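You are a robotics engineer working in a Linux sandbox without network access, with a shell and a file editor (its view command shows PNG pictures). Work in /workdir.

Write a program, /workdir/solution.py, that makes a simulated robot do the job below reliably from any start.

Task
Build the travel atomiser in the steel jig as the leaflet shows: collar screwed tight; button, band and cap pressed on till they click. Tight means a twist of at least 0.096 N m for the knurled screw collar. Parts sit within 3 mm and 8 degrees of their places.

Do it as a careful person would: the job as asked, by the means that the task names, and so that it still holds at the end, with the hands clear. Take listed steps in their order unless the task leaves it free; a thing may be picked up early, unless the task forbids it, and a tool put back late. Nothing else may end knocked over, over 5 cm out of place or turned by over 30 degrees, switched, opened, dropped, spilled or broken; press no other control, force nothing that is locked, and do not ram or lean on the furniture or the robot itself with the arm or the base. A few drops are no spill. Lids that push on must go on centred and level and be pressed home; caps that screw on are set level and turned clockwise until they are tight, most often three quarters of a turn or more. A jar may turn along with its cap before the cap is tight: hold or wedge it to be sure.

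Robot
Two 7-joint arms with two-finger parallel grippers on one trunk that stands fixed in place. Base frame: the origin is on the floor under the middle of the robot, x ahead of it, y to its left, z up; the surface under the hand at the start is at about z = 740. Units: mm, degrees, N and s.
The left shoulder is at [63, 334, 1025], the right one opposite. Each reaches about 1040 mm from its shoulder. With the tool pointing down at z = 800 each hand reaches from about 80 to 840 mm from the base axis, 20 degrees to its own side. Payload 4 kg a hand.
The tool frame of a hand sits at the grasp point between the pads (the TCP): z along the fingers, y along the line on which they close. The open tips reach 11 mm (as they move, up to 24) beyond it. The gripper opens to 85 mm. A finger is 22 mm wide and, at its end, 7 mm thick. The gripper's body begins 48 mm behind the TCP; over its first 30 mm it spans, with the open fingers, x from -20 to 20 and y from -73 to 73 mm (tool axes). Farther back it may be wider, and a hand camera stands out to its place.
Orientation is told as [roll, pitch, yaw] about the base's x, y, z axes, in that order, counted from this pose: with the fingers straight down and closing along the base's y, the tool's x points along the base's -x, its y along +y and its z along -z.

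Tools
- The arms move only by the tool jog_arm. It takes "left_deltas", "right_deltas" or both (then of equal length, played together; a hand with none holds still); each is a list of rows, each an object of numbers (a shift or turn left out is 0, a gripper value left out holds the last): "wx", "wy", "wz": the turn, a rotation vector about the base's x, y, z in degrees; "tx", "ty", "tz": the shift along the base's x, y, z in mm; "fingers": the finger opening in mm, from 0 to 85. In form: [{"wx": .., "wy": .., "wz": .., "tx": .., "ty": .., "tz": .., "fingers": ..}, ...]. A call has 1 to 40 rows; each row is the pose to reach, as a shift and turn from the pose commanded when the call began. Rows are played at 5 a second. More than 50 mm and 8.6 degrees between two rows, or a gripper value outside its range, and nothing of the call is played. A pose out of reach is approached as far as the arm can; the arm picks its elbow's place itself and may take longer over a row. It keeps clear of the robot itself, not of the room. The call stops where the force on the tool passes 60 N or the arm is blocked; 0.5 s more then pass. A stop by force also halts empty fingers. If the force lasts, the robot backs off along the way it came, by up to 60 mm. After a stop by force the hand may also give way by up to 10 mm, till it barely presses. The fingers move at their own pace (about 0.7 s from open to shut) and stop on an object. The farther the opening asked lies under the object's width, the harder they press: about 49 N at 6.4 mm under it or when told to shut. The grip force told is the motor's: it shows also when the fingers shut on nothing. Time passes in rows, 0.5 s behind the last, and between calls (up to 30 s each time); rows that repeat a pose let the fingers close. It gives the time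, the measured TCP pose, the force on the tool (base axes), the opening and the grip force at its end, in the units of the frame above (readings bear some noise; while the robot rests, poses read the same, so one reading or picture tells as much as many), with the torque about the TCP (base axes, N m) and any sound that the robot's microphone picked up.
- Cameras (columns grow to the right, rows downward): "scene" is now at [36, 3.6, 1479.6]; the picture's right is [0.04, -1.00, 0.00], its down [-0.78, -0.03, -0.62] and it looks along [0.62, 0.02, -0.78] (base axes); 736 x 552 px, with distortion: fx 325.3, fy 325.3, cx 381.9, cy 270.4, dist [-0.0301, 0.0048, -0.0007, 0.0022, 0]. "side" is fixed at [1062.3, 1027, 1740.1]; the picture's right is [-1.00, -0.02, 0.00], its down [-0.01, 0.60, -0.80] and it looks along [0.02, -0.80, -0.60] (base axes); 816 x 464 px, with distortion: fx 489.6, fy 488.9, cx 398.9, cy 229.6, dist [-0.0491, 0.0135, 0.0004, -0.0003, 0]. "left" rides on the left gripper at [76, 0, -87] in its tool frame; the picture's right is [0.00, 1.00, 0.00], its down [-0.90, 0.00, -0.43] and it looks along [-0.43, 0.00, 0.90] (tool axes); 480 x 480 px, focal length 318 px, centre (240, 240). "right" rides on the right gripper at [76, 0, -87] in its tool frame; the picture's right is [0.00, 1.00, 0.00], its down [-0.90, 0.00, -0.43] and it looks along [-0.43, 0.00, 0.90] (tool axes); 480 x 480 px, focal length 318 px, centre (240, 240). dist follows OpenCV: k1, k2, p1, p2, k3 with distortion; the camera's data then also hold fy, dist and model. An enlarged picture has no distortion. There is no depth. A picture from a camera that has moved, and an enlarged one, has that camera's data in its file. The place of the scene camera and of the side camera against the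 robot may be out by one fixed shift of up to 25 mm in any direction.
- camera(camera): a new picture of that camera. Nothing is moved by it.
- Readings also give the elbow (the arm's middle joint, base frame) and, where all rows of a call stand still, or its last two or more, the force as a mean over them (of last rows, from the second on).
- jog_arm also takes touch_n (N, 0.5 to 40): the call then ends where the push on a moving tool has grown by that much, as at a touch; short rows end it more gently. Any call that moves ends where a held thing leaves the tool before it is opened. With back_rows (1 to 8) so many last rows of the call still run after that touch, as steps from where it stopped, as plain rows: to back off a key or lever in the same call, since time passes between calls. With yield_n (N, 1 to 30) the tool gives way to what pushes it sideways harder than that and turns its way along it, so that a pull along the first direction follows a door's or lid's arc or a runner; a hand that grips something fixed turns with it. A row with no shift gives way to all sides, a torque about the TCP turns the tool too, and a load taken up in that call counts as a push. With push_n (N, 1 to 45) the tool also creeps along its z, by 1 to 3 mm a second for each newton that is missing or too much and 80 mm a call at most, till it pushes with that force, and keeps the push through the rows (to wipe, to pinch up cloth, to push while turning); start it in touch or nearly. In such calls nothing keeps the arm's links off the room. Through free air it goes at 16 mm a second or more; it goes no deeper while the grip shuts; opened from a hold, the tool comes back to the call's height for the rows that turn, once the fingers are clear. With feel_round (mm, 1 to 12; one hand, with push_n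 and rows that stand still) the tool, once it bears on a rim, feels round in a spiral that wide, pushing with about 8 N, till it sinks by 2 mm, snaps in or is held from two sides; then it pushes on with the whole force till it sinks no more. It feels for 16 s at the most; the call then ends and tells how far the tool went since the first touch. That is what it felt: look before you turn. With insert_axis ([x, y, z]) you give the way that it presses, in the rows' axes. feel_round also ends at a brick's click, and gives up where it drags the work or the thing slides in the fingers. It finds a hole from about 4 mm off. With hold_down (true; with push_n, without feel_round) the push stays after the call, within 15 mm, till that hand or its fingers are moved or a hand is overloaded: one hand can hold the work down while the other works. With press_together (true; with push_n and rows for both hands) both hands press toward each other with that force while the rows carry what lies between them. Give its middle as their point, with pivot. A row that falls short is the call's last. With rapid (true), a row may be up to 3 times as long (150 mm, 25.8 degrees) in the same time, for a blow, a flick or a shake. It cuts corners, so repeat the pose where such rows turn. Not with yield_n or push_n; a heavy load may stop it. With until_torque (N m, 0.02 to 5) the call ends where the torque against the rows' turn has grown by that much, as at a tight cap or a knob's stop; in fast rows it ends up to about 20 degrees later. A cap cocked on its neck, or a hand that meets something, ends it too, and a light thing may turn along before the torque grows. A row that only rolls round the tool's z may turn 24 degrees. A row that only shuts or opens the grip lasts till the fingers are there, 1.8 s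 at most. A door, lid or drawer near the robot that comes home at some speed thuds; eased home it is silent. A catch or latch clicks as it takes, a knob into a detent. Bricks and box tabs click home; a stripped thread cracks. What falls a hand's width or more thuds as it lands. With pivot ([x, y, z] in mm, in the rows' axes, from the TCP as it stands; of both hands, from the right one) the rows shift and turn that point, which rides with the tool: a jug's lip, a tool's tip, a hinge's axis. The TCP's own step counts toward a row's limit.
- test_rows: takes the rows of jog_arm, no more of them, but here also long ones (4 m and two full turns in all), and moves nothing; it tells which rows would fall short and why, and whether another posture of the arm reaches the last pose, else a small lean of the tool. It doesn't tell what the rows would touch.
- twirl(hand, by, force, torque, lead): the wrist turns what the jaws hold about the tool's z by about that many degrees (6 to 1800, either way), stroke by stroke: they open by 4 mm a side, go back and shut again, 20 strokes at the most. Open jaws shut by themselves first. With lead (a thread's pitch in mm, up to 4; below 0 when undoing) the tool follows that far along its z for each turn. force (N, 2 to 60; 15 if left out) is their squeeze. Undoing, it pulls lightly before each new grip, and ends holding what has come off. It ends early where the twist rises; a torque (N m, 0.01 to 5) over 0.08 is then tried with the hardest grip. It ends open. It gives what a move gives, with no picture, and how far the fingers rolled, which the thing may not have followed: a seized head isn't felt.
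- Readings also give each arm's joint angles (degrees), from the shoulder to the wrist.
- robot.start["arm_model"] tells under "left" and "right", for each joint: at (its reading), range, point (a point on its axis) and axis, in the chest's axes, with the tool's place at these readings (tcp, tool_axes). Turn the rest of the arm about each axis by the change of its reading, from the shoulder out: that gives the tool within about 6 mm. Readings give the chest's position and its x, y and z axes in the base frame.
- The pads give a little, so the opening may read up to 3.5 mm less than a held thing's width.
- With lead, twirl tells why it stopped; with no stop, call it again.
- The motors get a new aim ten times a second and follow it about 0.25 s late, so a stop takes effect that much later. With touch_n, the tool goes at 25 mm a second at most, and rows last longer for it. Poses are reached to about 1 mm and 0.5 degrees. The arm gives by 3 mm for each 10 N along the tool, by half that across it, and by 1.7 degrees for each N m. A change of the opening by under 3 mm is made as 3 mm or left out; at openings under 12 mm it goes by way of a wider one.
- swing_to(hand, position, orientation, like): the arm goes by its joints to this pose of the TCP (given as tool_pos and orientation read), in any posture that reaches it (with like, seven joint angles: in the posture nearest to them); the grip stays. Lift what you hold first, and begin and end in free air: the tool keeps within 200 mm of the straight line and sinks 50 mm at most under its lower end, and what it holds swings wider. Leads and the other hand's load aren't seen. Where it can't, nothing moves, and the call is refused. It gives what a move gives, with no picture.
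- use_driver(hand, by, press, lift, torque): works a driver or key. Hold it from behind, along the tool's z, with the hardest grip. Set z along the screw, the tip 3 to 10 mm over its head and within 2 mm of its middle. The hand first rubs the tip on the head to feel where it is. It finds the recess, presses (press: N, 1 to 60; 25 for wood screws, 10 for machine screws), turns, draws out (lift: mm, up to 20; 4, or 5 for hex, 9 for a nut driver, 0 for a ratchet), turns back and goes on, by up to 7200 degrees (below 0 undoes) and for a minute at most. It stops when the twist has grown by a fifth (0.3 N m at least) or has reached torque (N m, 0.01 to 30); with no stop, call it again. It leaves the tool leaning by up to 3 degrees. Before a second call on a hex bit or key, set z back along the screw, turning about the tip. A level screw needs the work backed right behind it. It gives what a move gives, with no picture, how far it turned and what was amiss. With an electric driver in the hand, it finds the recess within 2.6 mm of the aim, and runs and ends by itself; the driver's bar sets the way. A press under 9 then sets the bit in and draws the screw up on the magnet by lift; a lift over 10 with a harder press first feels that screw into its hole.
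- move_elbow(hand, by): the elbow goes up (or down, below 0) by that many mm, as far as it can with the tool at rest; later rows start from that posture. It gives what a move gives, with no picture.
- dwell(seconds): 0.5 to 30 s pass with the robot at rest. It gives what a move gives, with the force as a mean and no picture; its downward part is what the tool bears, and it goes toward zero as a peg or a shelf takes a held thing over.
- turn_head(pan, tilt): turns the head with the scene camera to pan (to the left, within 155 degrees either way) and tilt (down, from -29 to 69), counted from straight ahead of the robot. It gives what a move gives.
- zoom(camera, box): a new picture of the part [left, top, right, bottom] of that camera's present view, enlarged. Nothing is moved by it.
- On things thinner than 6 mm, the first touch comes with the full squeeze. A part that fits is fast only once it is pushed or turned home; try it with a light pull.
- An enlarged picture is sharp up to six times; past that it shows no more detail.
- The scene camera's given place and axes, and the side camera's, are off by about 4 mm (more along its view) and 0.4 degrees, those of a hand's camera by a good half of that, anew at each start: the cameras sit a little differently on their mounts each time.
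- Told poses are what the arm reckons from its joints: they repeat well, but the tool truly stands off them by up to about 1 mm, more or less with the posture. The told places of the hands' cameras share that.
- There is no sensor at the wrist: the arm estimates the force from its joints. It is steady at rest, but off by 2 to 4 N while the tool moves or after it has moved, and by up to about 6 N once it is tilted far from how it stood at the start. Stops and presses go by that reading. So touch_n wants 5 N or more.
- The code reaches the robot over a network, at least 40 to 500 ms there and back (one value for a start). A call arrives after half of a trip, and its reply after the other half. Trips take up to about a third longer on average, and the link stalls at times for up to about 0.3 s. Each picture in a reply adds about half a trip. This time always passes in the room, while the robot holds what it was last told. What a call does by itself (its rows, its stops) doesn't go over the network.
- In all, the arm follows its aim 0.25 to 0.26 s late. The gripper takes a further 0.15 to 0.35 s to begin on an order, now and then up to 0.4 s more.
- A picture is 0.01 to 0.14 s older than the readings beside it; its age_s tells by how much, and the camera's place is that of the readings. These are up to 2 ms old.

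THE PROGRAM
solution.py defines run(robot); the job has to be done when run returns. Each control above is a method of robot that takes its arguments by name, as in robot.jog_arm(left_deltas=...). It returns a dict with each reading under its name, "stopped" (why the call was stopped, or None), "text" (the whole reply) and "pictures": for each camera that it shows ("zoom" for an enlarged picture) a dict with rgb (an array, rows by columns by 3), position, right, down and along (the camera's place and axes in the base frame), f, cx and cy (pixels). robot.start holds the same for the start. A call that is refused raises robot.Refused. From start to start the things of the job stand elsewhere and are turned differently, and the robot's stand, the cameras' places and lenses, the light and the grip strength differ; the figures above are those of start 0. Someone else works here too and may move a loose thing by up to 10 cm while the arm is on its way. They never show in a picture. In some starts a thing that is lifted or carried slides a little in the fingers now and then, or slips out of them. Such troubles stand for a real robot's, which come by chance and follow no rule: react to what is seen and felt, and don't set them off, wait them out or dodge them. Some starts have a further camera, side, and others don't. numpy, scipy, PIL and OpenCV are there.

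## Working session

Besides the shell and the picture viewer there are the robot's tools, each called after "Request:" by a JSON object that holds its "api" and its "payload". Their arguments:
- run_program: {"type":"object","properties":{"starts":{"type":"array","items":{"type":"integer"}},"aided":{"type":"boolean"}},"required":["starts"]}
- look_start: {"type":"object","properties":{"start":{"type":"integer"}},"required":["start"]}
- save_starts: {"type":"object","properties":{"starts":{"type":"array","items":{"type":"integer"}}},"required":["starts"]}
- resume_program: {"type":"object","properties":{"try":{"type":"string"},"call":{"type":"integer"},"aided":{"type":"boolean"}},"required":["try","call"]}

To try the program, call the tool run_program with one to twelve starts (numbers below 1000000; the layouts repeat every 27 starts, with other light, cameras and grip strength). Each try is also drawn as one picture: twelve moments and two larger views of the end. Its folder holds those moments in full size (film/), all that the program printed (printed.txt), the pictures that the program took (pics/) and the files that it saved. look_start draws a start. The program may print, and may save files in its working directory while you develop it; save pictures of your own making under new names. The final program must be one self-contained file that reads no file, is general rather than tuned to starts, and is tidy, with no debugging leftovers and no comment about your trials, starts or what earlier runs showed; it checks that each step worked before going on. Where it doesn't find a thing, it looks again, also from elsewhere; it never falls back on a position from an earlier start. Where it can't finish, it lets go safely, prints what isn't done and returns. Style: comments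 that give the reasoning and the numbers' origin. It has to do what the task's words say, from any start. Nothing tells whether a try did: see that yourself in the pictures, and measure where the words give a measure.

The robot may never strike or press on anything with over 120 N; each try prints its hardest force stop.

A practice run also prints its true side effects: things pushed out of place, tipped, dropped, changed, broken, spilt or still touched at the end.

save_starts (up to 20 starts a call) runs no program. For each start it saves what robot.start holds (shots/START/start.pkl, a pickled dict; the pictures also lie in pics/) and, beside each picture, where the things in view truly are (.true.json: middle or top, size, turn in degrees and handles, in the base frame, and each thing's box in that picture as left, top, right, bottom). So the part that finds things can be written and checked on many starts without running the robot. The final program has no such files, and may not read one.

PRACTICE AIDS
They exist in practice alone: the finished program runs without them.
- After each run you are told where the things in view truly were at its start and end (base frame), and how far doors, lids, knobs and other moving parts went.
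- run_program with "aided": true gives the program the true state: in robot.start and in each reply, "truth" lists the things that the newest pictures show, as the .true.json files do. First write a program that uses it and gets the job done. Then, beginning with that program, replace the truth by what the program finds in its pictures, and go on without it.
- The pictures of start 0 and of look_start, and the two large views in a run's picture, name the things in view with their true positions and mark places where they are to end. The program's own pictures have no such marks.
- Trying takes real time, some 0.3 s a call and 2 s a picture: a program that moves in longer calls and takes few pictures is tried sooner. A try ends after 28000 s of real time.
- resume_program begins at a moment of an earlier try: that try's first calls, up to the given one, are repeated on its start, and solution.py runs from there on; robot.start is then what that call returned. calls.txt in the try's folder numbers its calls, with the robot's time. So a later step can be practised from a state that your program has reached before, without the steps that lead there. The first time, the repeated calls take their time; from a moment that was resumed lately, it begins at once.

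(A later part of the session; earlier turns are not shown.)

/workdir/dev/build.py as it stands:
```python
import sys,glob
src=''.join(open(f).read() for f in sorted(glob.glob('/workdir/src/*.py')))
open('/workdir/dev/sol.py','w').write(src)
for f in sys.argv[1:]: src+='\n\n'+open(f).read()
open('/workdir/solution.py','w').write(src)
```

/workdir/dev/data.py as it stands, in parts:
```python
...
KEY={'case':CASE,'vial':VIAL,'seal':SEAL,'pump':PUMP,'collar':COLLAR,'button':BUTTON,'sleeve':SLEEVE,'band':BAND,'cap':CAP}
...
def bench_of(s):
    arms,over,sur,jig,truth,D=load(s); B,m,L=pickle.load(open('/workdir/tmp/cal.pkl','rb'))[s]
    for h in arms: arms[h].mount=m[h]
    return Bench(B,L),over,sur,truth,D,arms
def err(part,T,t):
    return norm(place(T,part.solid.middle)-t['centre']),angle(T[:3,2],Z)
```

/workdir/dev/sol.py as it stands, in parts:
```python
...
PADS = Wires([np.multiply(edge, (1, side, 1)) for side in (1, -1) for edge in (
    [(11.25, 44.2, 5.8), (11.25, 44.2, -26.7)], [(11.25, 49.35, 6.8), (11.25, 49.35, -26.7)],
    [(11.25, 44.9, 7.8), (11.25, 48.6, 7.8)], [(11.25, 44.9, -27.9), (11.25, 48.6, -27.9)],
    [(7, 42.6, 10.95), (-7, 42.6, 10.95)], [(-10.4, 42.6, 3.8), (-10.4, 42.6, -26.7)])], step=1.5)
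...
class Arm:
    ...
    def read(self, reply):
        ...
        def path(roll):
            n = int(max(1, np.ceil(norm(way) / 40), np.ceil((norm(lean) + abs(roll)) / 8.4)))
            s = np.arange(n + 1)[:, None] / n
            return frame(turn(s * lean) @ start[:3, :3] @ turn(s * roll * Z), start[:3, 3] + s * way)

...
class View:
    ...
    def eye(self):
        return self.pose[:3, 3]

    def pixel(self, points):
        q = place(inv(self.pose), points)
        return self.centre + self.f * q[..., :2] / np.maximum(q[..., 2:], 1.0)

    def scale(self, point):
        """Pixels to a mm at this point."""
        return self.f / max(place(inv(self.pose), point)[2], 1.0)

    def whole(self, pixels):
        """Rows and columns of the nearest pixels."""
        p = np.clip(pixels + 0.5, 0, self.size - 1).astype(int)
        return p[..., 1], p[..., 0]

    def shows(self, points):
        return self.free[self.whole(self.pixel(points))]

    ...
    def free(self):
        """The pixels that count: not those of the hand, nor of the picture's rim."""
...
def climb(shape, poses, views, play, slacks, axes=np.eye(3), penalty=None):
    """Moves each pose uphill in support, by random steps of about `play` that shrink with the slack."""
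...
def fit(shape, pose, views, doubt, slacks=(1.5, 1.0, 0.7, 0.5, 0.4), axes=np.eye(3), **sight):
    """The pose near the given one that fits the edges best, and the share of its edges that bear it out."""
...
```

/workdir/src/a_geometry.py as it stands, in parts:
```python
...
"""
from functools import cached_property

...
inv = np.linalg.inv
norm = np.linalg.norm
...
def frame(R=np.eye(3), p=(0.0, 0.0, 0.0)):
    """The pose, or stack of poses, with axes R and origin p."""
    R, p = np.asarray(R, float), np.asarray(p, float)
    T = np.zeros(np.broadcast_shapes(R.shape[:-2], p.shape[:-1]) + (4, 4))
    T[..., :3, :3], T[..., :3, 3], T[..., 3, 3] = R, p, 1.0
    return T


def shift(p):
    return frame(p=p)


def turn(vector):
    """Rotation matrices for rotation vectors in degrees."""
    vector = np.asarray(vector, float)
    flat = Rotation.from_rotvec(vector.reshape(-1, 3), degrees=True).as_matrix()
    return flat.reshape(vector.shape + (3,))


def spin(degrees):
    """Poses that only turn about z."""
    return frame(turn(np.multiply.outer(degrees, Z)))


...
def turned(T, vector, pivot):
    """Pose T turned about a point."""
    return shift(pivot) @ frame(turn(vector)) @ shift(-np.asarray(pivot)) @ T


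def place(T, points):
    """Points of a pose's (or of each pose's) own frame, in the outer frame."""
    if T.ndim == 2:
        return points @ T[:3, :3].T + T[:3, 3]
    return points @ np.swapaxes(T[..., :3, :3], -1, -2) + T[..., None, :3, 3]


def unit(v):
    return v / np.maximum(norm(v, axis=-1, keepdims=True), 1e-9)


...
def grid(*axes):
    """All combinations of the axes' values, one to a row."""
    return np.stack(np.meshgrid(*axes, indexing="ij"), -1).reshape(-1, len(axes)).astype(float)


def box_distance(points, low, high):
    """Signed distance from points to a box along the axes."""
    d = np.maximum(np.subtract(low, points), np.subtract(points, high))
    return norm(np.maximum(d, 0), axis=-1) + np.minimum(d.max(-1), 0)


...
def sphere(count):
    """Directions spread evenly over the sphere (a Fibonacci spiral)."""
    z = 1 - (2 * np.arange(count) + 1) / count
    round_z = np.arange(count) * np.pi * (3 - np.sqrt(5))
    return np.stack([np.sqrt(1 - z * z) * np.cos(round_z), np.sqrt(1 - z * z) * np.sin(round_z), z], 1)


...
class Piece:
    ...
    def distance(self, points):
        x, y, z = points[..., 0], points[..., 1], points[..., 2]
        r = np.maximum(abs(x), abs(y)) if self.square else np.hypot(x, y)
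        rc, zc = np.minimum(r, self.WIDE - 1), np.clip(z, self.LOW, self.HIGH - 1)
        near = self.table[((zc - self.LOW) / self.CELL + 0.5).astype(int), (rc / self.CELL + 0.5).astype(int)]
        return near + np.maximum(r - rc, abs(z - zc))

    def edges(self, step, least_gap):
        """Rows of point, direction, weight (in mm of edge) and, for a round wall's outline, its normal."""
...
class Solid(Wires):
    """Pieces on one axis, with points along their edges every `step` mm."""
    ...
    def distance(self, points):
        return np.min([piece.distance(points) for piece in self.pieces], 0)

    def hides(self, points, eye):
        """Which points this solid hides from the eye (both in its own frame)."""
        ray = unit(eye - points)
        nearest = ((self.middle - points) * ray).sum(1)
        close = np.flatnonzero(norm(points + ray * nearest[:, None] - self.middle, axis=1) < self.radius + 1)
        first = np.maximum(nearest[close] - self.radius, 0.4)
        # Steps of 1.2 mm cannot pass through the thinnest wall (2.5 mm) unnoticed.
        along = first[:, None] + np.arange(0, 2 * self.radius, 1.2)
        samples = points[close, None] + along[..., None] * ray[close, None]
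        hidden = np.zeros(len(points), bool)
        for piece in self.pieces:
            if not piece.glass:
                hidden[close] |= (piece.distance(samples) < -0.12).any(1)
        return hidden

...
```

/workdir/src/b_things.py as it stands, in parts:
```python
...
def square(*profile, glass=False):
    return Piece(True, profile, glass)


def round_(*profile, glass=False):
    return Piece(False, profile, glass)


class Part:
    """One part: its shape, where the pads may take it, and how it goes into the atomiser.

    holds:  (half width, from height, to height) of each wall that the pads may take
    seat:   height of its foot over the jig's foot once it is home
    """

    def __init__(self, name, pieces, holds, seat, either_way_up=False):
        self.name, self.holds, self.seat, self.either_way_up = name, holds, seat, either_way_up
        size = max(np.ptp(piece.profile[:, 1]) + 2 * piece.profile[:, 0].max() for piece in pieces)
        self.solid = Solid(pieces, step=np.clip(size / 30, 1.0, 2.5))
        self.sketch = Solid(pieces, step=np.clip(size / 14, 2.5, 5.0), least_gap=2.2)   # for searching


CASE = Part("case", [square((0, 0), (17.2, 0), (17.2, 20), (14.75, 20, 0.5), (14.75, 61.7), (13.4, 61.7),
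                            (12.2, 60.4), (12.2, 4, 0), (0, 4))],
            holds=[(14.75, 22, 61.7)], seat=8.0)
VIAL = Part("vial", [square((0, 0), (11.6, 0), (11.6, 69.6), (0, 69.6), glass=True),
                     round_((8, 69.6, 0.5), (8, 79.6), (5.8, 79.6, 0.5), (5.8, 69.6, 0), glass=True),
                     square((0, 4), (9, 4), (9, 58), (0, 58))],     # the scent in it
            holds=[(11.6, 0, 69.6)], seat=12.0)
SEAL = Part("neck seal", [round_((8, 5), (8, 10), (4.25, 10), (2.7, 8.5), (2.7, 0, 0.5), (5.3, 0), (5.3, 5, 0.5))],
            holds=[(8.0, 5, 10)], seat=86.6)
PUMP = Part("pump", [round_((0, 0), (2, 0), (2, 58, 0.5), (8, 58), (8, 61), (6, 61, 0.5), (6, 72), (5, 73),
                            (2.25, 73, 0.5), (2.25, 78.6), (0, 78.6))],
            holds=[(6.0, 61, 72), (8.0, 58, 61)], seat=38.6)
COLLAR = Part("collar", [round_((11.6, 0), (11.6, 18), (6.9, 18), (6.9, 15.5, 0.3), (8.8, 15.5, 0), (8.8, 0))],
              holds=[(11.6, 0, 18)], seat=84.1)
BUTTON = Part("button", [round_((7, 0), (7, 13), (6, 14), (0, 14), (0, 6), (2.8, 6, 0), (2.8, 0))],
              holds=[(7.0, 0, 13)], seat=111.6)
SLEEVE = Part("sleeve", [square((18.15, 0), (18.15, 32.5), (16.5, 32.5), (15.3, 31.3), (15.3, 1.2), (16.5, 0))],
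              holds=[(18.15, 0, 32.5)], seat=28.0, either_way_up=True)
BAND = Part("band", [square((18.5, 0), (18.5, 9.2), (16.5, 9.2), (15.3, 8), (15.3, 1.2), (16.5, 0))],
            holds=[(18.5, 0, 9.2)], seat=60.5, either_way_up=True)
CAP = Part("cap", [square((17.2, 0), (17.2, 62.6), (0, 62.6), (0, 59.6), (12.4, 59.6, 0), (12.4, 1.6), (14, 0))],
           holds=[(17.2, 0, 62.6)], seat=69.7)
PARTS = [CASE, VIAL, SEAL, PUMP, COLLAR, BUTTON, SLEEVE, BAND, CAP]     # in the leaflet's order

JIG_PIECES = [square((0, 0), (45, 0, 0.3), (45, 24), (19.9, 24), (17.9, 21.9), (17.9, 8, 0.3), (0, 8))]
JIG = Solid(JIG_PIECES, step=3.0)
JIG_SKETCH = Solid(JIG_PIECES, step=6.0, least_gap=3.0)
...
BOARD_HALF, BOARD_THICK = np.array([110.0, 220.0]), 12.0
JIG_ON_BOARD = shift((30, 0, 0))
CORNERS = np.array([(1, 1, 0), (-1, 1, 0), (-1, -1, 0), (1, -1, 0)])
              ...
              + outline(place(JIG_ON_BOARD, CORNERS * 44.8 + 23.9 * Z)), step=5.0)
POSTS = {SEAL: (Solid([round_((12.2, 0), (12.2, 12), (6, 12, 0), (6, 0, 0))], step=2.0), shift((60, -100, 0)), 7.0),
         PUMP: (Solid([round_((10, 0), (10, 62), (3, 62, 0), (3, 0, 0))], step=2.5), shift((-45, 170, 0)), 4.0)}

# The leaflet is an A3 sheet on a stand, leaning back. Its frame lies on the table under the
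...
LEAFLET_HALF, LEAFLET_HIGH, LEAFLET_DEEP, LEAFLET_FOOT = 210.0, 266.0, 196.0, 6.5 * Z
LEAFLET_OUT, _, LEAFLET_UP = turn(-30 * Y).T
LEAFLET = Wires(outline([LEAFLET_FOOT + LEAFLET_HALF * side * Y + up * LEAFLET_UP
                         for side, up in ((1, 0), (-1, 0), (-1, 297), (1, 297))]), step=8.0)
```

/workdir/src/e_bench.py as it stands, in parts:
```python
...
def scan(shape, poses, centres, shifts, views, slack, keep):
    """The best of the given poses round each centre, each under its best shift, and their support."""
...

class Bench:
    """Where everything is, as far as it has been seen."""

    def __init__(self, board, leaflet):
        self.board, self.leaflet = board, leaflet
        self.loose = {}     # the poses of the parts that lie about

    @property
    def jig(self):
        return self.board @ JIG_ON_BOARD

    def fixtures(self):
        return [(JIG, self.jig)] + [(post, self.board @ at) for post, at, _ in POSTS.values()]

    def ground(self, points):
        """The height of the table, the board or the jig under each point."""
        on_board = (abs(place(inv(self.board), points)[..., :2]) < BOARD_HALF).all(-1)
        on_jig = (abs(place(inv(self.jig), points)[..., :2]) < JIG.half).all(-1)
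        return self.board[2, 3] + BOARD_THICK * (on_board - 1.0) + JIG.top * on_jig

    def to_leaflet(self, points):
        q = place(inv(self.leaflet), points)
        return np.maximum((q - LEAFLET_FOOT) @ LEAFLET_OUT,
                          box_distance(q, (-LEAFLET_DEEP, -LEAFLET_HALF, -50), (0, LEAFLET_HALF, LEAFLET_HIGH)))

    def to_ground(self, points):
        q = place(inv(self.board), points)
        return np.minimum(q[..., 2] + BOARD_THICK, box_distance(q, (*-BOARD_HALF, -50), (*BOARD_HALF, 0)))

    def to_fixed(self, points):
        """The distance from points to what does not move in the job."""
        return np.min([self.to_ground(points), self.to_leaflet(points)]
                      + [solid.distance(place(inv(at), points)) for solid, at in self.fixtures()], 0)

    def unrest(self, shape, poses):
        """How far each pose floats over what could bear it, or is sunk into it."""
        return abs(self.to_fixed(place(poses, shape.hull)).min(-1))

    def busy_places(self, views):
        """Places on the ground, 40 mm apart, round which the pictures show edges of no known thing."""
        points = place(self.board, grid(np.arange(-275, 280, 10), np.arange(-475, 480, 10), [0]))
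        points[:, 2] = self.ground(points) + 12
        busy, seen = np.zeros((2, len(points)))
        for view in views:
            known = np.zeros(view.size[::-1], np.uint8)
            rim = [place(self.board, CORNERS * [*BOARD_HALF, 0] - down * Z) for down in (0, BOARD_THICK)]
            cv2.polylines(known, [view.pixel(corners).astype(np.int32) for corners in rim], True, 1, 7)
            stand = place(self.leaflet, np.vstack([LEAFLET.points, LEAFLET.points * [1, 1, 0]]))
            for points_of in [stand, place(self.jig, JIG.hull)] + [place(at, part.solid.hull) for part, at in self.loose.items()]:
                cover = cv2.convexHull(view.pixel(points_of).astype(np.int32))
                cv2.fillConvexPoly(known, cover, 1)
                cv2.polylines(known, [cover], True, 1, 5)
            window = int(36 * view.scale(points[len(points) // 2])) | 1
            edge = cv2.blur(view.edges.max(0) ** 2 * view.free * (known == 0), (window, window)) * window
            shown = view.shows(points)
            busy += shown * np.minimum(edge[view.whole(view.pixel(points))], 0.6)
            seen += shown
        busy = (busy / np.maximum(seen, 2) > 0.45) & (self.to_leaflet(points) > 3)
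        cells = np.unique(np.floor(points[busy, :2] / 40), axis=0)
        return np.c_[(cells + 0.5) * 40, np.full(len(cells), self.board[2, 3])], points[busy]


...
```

View /workdir/tmp/m.png

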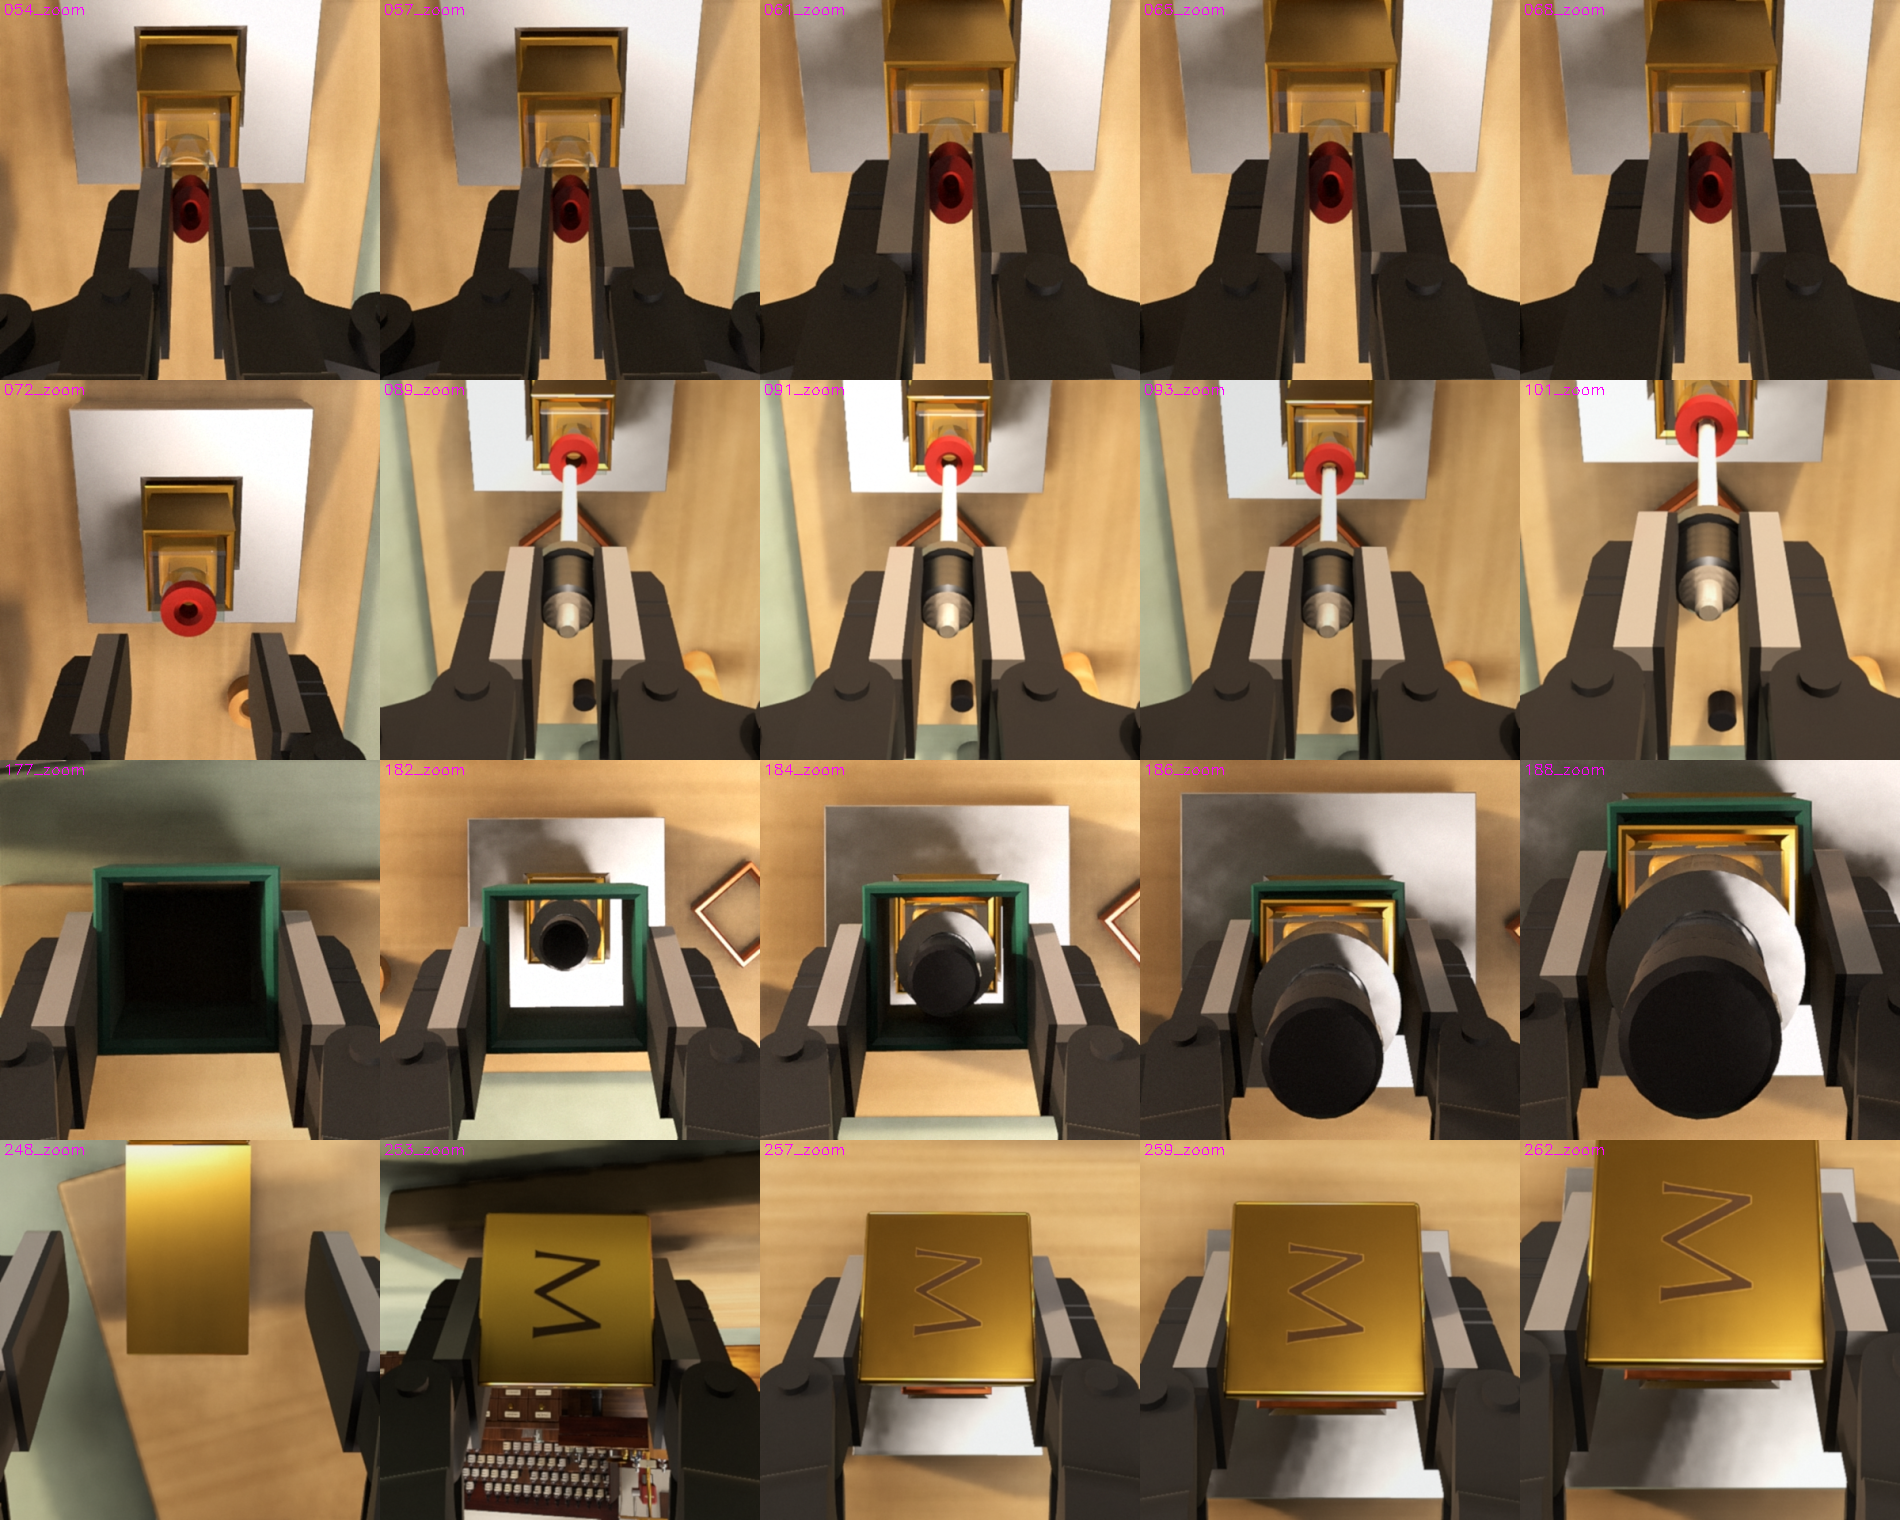

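```bash
cd /workdir
python - <<'E'
s=open('src/b_things.py').read()
a=s.index('class Part:'); b=s.index('JIG_PIECES')
s=s[:a]+'''class Part:
    """One part: its shape, where the pads may take it, and how it goes into the atomiser.

    wall:    half width, lower end and upper end of the wall that the pads take
    seat:    height of its foot over the jig's foot once it is home
    proud:   how much higher it comes to rest before it is pressed or screwed home
    guide:   the part that it must be centred on (the jig if there is none)
    squeeze: how far under its width the jaws are told to close; 6.4 mm is the full 49 N
    """

    def __init__(self, name, pieces, wall, seat, guide=None, proud=0.0, squeeze=6.0, either_way_up=False):
        self.name, self.wall, self.width, self.squeeze = name, wall[1:], 2 * wall[0], squeeze
        self.seat, self.guide, self.proud, self.either_way_up = seat, guide, proud, either_way_up
        size = max(np.ptp(piece.profile[:, 1]) + 2 * piece.profile[:, 0].max() for piece in pieces)
        self.solid = Solid(pieces, step=np.clip(size / 30, 1.0, 2.5))
        self.sketch = Solid(pieces, step=np.clip(size / 14, 2.5, 5.0), least_gap=2.2)   # for searching
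        self.upside_down = turned(np.eye(4), 180 * Y, self.solid.middle)
        self.spins = spin(np.arange(0, 360, 90 if self.solid.square else 15))
        self.twins = np.vstack([self.spins, self.spins @ self.upside_down]) if either_way_up else self.spins


CASE = Part("case", [square((0, 0), (17.2, 0), (17.2, 20), (14.75, 20, 0.5), (14.75, 61.7), (13.4, 61.7),
                            (12.2, 60.4), (12.2, 4, 0), (0, 4))],
            wall=(14.75, 20, 61.7), seat=8.0)
VIAL = Part("vial", [square((0, 0), (11.6, 0), (11.6, 69.6), (0, 69.6), glass=True),
                     round_((8, 69.6, 0.5), (8, 79.6), (5.8, 79.6, 0.5), (5.8, 69.6, 0), glass=True),
                     square((0, 4), (9, 4), (9, 58), (0, 58))],     # the scent in it
            wall=(11.6, 0, 69.6), seat=12.0, guide=CASE, squeeze=4.0)
SEAL = Part("neck seal", [round_((8, 5), (8, 10), (4.25, 10), (2.7, 8.5), (2.7, 0, 0.5), (5.3, 0), (5.3, 5, 0.5))],
            wall=(8.0, 5, 10), seat=86.6, guide=VIAL, squeeze=11.0)     # soft: this gives it only 23 N
PUMP = Part("pump", [round_((0, 0), (2, 0), (2, 58, 0.5), (8, 58), (8, 61), (6, 61, 0.5), (6, 72), (5, 73),
                            (2.25, 73, 0.5), (2.25, 78.6), (0, 78.6))],
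            wall=(6.0, 61, 72), seat=38.6, guide=SEAL)
COLLAR = Part("collar", [round_((11.6, 0), (11.6, 18), (6.9, 18), (6.9, 15.5, 0.3), (8.8, 15.5, 0), (8.8, 0))],
              wall=(11.6, 0, 18), seat=85.0, guide=PUMP, proud=6.0)
BUTTON = Part("button", [round_((7, 0), (7, 13), (6, 14), (0, 14), (0, 6), (2.8, 6, 0), (2.8, 0))],
              wall=(7.0, 0, 13), seat=112.0, guide=PUMP, proud=2.0)
SLEEVE = Part("sleeve", [square((18.15, 0), (18.15, 32.5), (16.5, 32.5), (15.3, 31.3), (15.3, 1.2), (16.5, 0))],
              wall=(18.15, 0, 32.5), seat=28.0, guide=CASE, squeeze=4.0, either_way_up=True)
BAND = Part("band", [square((18.5, 0), (18.5, 9.2), (16.5, 9.2), (15.3, 8), (15.3, 1.2), (16.5, 0))],
            wall=(18.5, 0, 9.2), seat=60.7, guide=CASE, proud=1.8, either_way_up=True)
CAP = Part("cap", [square((17.2, 0), (17.2, 62.6), (0, 62.6), (0, 59.6), (12.4, 59.6, 0), (12.4, 1.6), (14, 0))],
           wall=(17.2, 0, 62.6), seat=70.3, guide=VIAL, proud=1.7)
PARTS = [CASE, VIAL, SEAL, PUMP, COLLAR, BUTTON, SLEEVE, BAND, CAP]     # in the leaflet's order

'''+s[b:]
s=s.replace('''POSTS = {SEAL: (Solid([round_((12.2, 0), (12.2, 12), (6, 12, 0), (6, 0, 0))], step=2.0), shift((60, -100, 0)), 7.0),
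         PUMP: (Solid([round_((10, 0), (10, 62), (3, 62, 0), (3, 0, 0))], step=2.5), shift((-45, 170, 0)), 4.0)}''','''POSTS = {SEAL: (Solid([round_((12.2, 0), (12.2, 12), (6, 12, 0), (6, 0, 0))], step=2.0), shift((60, -100, 0)), 7.0),
         PUMP: (Solid([round_((10, 0), (10, 62), (3, 62, 0), (3, 0, 0))], step=2.5), shift((-45, 170, 0)), 4.0)}
# Each: the post, its place on the board, and how high over the board its part's foot hangs.''')
open('src/b_things.py','w').write(s)

s=open('src/a_geometry.py').read()
s=s.replace('''    def hides(self, points, eye):''','''    def encloses(self, points):
        """Which points lie well inside the solid's outer bounds, be it hollow there or not."""
        r = abs(points[:, :2]).max(1) if self.square else norm(points[:, :2], axis=1)
        return (r < self.half - 2) & (points[:, 2] > self.foot + 2) & (points[:, 2] < self.top - 2)

    def hides(self, points, eye):''')
open('src/a_geometry.py','w').write(s)

s=open('src/e_bench.py').read()
a=s.index('class Bench:')
s=s[:a]+'''class Bench:
    """Where everything is, as far as it has been seen."""

    def __init__(self, board, leaflet):
        self.board, self.leaflet = board, leaflet
        self.loose = {}     # the poses of the parts that lie about
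        self.built = {}     # those of the parts in the jig, in the jig's frame
        self.mistaken = []  # parts and poses that a close look did not bear out

    @property
    def jig(self):
        return self.board @ JIG_ON_BOARD

    @property
    def stack_top(self):
        """The height of the unfinished atomiser over the jig's foot."""
        return max([JIG.top] + [at[2, 3] + part.solid.top for part, at in self.built.items()])

    def fixtures(self, but=None):
        return ([(JIG, self.jig)] + [(post, self.board @ at) for post, at, _ in POSTS.values()]
                + [(part.solid, self.jig @ at) for part, at in self.built.items() if part is not but])

    def things(self, but=None):
        return self.fixtures(but) + [(part.solid, at) for part, at in self.loose.items() if part is not but]

    def ground(self, points):
        """The height of the table, the board or the jig under each point."""
        on_board = (abs(place(inv(self.board), points)[..., :2]) < BOARD_HALF).all(-1)
        on_jig = (abs(place(inv(self.jig), points)[..., :2]) < JIG.half).all(-1)
        return self.board[2, 3] + BOARD_THICK * (on_board - 1.0) + JIG.top * on_jig

    def to_leaflet(self, points):
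        q = place(inv(self.leaflet), points)
        return np.maximum((q - LEAFLET_FOOT) @ LEAFLET_OUT,
                          box_distance(q, (-LEAFLET_DEEP, -LEAFLET_HALF, -50), (0, LEAFLET_HALF, LEAFLET_HIGH)))

    def clearance(self, points, things, radii=0.0):
        """The gap between balls and the table, board, leaflet or given things; exact up to 40 mm."""
        q = place(inv(self.board), points)
        gap = np.min([q[..., 2] + BOARD_THICK, box_distance(q, (*-BOARD_HALF, -50), (*BOARD_HALF, 0)),
                      self.to_leaflet(points)], 0)
        for solid, at in things:
            offset = points - place(at, solid.middle)
            near = np.einsum("...i,...i", offset, offset) < (solid.radius + radii + 40) ** 2
            gap[near] = np.minimum(gap[near], solid.distance(place(inv(at), points[near])))
        return gap - radii

    def unrest(self, part, poses):
        """How far each pose floats over what could bear it, or is sunk into it."""
        return abs(self.clearance(place(poses, part.sketch.hull), self.fixtures()).min(-1))

    def busy_places(self, views, known):
        """Places on the ground, 40 mm apart, round which the pictures show edges of no known thing."""
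        points = place(self.board, grid(np.arange(-315, 320, 10), np.arange(-475, 480, 10), [0]))
        points[:, 2] = self.ground(points) + 12
        bodies = [place(at, solid.hull) for solid, at in known]
        bodies.append(place(self.leaflet, np.vstack([LEAFLET.points, LEAFLET.points * [1, 1, 0]])))
        rims = [place(self.board, CORNERS * [*BOARD_HALF, 0] - down * Z) for down in (0, BOARD_THICK)]
        busy, seen = np.zeros((2, len(points)))
        for view in views:
            unknown = view.free.astype(np.uint8)
            covers = [cv2.convexHull(view.pixel(body).astype(np.int32)) for body in bodies]
            for cover in covers:
                cv2.fillConvexPoly(unknown, cover, 0)
            cv2.polylines(unknown, covers + [view.pixel(rim).astype(np.int32) for rim in rims], True, 0, 6)
            # The length of edge in a window of 36 mm, in window widths: even the button gives more than 1.
            window = int(36 * view.scale(self.board[:3, 3])) | 1
            edge = cv2.blur(view.edges.max(0) ** 2 * unknown, (window, window)) * window
            shown = view.shows(points)
            busy += shown * np.minimum(edge[view.whole(view.pixel(points))], 0.6)
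            seen += shown
        busy = (busy / np.maximum(seen, 2) > 0.4) & (self.to_leaflet(points) > 3)
        cells = np.unique(np.floor(points[busy, :2] / 40), axis=0)
        return np.c_[(cells + 0.5) * 40, np.zeros(len(cells))]


@cache
def attitudes(part, level):
    """Poses of a part on the ground at the origin: the level ones, or all, about 14 degrees apart."""
    shape = part.sketch
    axes = np.vstack([[Z, -Z], turn(np.outer(np.arange(0, 360, 8), Z)) @ X]) if level else sphere(200)
    if part.either_way_up:
        axes = axes[axes @ [1e-3, 1e-4, 1] > 0]
    poses = []
    for axis in axes:
        side = unit(np.cross(Z, axis)) if abs(axis[2]) < 1 else Y
        rolls = np.arange(0, 90, 9 if level else 15) if shape.square and axis[2] != 0 else [0]
        poses += list(frame(np.stack([np.cross(side, axis), side, axis], 1)) @ spin(rolls))
    poses = np.array(poses)
    middles, lowest = place(poses, shape.middle[None])[:, 0], place(poses, shape.hull)[..., 2].min(1)
    return shift(-np.c_[middles[:, :2], lowest]) @ poses


def overlap(part, pose, other, other_pose):
    def pokes(a, A, b, B):
        return b.solid.encloses(place(inv(B) @ A, np.vstack([a.sketch.hull, a.solid.middle]))).any()

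    return pokes(part, pose, other, other_pose) or pokes(other, other_pose, part, pose)


def search(bench, part, places, views, level):
    """Some distinct poses round the given places in which the part may rest."""
    around = grid([-40, 0, 40], [-40, 0, 40], [0])
    centres = [p + z * Z for p in places for z in np.unique(bench.ground(p + around))]
    if len(bench.built) == PARTS.index(part):       # it may have stuck half way into its place
        centres += [place(bench.jig, z * Z) for z in np.arange(part.seat, bench.stack_top + 3, 5)]
    if not centres:
        return []
    shifts = grid(np.arange(-20, 20, 3), np.arange(-20, 20, 3), [0])
    poses, _ = scan(part.sketch, attitudes(part, level), np.array(centres), shifts, views, 3.0, keep=3)
    poses = poses[bench.unrest(part, poses) < 6][:24]
    if not len(poses):
        return []

    def floating(poses):
        return 15 * np.maximum(bench.unrest(part, poses) - 1.5, 0) ** 2

    distinct = []
    for pose in climb(part.sketch, poses, views, [1.5, 1.5, 1.5, 4, 4, 4], (3.0, 2.0, 1.2), penalty=floating)[0]:
        if sum(overlap(part, pose, part, other) for other in distinct) < 2:
            distinct.append(pose)
    return distinct[:8]


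def share_out(options):
    """Gives each part one of its (share, pose) options, or none, so that no two are in one place."""
    drafts = [(0.0, {})]
    for part, choices in options.items():
        drafts += [(worth + share - FAINT, {**chosen, part: (share, pose)})
                   for worth, chosen in drafts for share, pose in choices
                   if share > FAINT and not any(overlap(part, pose, other, at) for other, (_, at) in chosen.items())]
        drafts = sorted(drafts, key=lambda draft: -draft[0])[:25]
    return drafts[0][1]


# A part's true pose has 0.55 to 0.95 of its edges borne out, a chance match seldom over 0.6.
FAINT, PLAIN = 0.42, 0.64


def find_parts(bench, views):
    """Finds the parts that are not in the jig. First come the places where they were or belong,
    then level poses all over the bench, and last, for those still in doubt, all poses."""
    def rated(part, poses):
        fits = [fit(part.solid, pose, views, [3, 3, 3, 6, 6, 6], others=bench.fixtures()) for pose in poses]
        return [(share, pose) for pose, share in fits if not any(
            part is wrong and norm(place(pose, part.solid.middle) - place(at, part.solid.middle)) < 6
            for wrong, at in bench.mistaken)]

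    options = {}
    for part in PARTS[len(bench.built):]:
        expected = [bench.loose[part]] if part in bench.loose else []
        if part in POSTS:
            expected.append(bench.board @ POSTS[part][1] @ shift(POSTS[part][2] * Z))
        options[part] = rated(part, expected)
    for level in (True, False):
        plain = {part: pose for part, (share, pose) in share_out(options).items() if share > PLAIN}
        places = bench.busy_places(views, bench.fixtures() + [(part.solid, pose) for part, pose in plain.items()])
        for part in options:
            if part not in plain:
                options[part] += rated(part, search(bench, part, places, views, level))
    bench.loose = {part: pose for part, (_, pose) in share_out(options).items()}
    return options
'''
open('src/e_bench.py','w').write(s)
s=open('src/a_geometry.py').read()
s=s.replace('from functools import cached_property','from functools import cache, cached_property')
open('src/a_geometry.py','w').write(s)
E
python dev/build.py; cat > tmp/c.py <<'E'
import sys; sys.path.insert(0,'/workdir/dev')
from data import *
for s in map(int,sys.argv[1:]):
    b,over,sur,truth,D,arms=bench_of(s); views=over+sur
    t=time.time(); opt=find_parts(b,views); o='%2d %2.0fs '%(s,time.time()-t); ch=share_out(opt)
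    for k,part in KEY.items():
        if part not in b.loose: o+=k+' MISSING | '; continue
        e,tilt=err(part,b.loose[part],truth[k]); dt=abs(tilt-truth[k]['tilt'])
        if part.either_way_up: dt=min(dt,abs(180-tilt-truth[k]['tilt']))
        rest=[sh for sh,P in opt[part] if err(part,P,truth[k])[0]>8]
        o+='%s %.2f/%.2f%s | '%(k,ch[part][0],max(rest+[0]),' !%.0f,%.0f'%(e,dt) if e>3.5 or dt>6 else '')
    print(o,flush=True); pickle.dump({p.name:T for p,T in b.loose.items()},open(f'tmp/loose{s}.pkl','wb'))
E
export OMP_NUM_THREADS=1 OPENBLAS_NUM_THREADS=1; (python tmp/c.py 0 7 8 1 3 11 > tmp/o1 &  python tmp/c.py 12 15 2 18 24 > tmp/o2; wait); cat tmp/o1 tmp/o2
```

```text
 0 25s case 0.69/0.66 | vial 0.69/0.39 | seal 0.81/0.00 | pump 0.71/0.00 | collar 0.81/0.59 | button 0.80/0.78 | sleeve 0.77/0.61 | band 0.67/0.65 | cap 0.86/0.53 | 
 7 43s case 0.83/0.61 | vial 0.75/0.50 | seal 0.83/0.00 | pump 0.73/0.00 | collar 0.87/0.73 | button 0.86/0.82 | sleeve 0.88/0.58 | band 0.83/0.74 | cap 0.88/0.63 | 
 8 71s case 0.67/0.56 | vial 0.53/0.41 | seal 0.80/0.00 !2,7 | pump 0.59/0.71 | collar 0.71/0.48 | button 0.73/0.72 !3,10 | sleeve 0.67/0.58 | band 0.71/0.48 | cap 0.76/0.59 !2,22 | 
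 1 64s case 0.81/0.59 | vial 0.62/0.48 | seal 0.83/0.00 | pump 0.64/0.75 | collar 0.64/0.62 | button 0.76/0.66 !1,6 | sleeve 0.79/0.68 | band 0.85/0.66 | cap 0.82/0.61 | 
 3 41s case 0.72/0.56 | vial 0.64/0.46 | seal 0.79/0.00 | pump 0.70/0.00 | collar 0.75/0.67 | button 0.80/0.80 | sleeve 0.71/0.60 | band 0.76/0.68 | cap 0.87/0.60 | 
11 25s case 0.81/0.59 | vial 0.68/0.35 | seal 0.83/0.00 !1,6 | pump 0.73/0.00 | collar 0.85/0.64 | button 0.79/0.79 | sleeve 0.69/0.58 | band 0.76/0.59 | cap 0.86/0.59 | 
12 29s case 0.81/0.60 | vial 0.68/0.58 | seal 0.81/0.00 | pump 0.73/0.00 | collar 0.81/0.62 | button 0.82/0.78 | sleeve 0.74/0.58 | band 0.78/0.51 | cap 0.91/0.59 | 
15 26s case 0.80/0.62 | vial 0.67/0.37 | seal 0.81/0.00 | pump 0.72/0.00 | collar 0.86/0.65 | button 0.89/0.72 | sleeve 0.76/0.58 | band 0.78/0.51 | cap 0.86/0.58 | 
 2 47s case 0.83/0.65 | vial 0.70/0.48 | seal 0.84/0.00 | pump 0.72/0.00 | collar 0.80/0.72 | button 0.87/0.74 | sleeve 0.81/0.58 | band 0.84/0.65 | cap 0.94/0.66 | 
18 22s case 0.72/0.62 | vial 0.68/0.41 | seal 0.86/0.00 !1,7 | pump 0.71/0.00 | collar 0.83/0.65 | button 0.82/0.90 | sleeve 0.79/0.55 | band 0.79/0.48 | cap 0.86/0.59 | 
24 23s case 0.76/0.56 | vial 0.75/0.51 | seal 0.86/0.00 | pump 0.77/0.00 | collar 0.81/0.63 | button 0.79/0.83 | sleeve 0.77/0.66 | band 0.86/0.55 | cap 0.78/0.59 | 
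```

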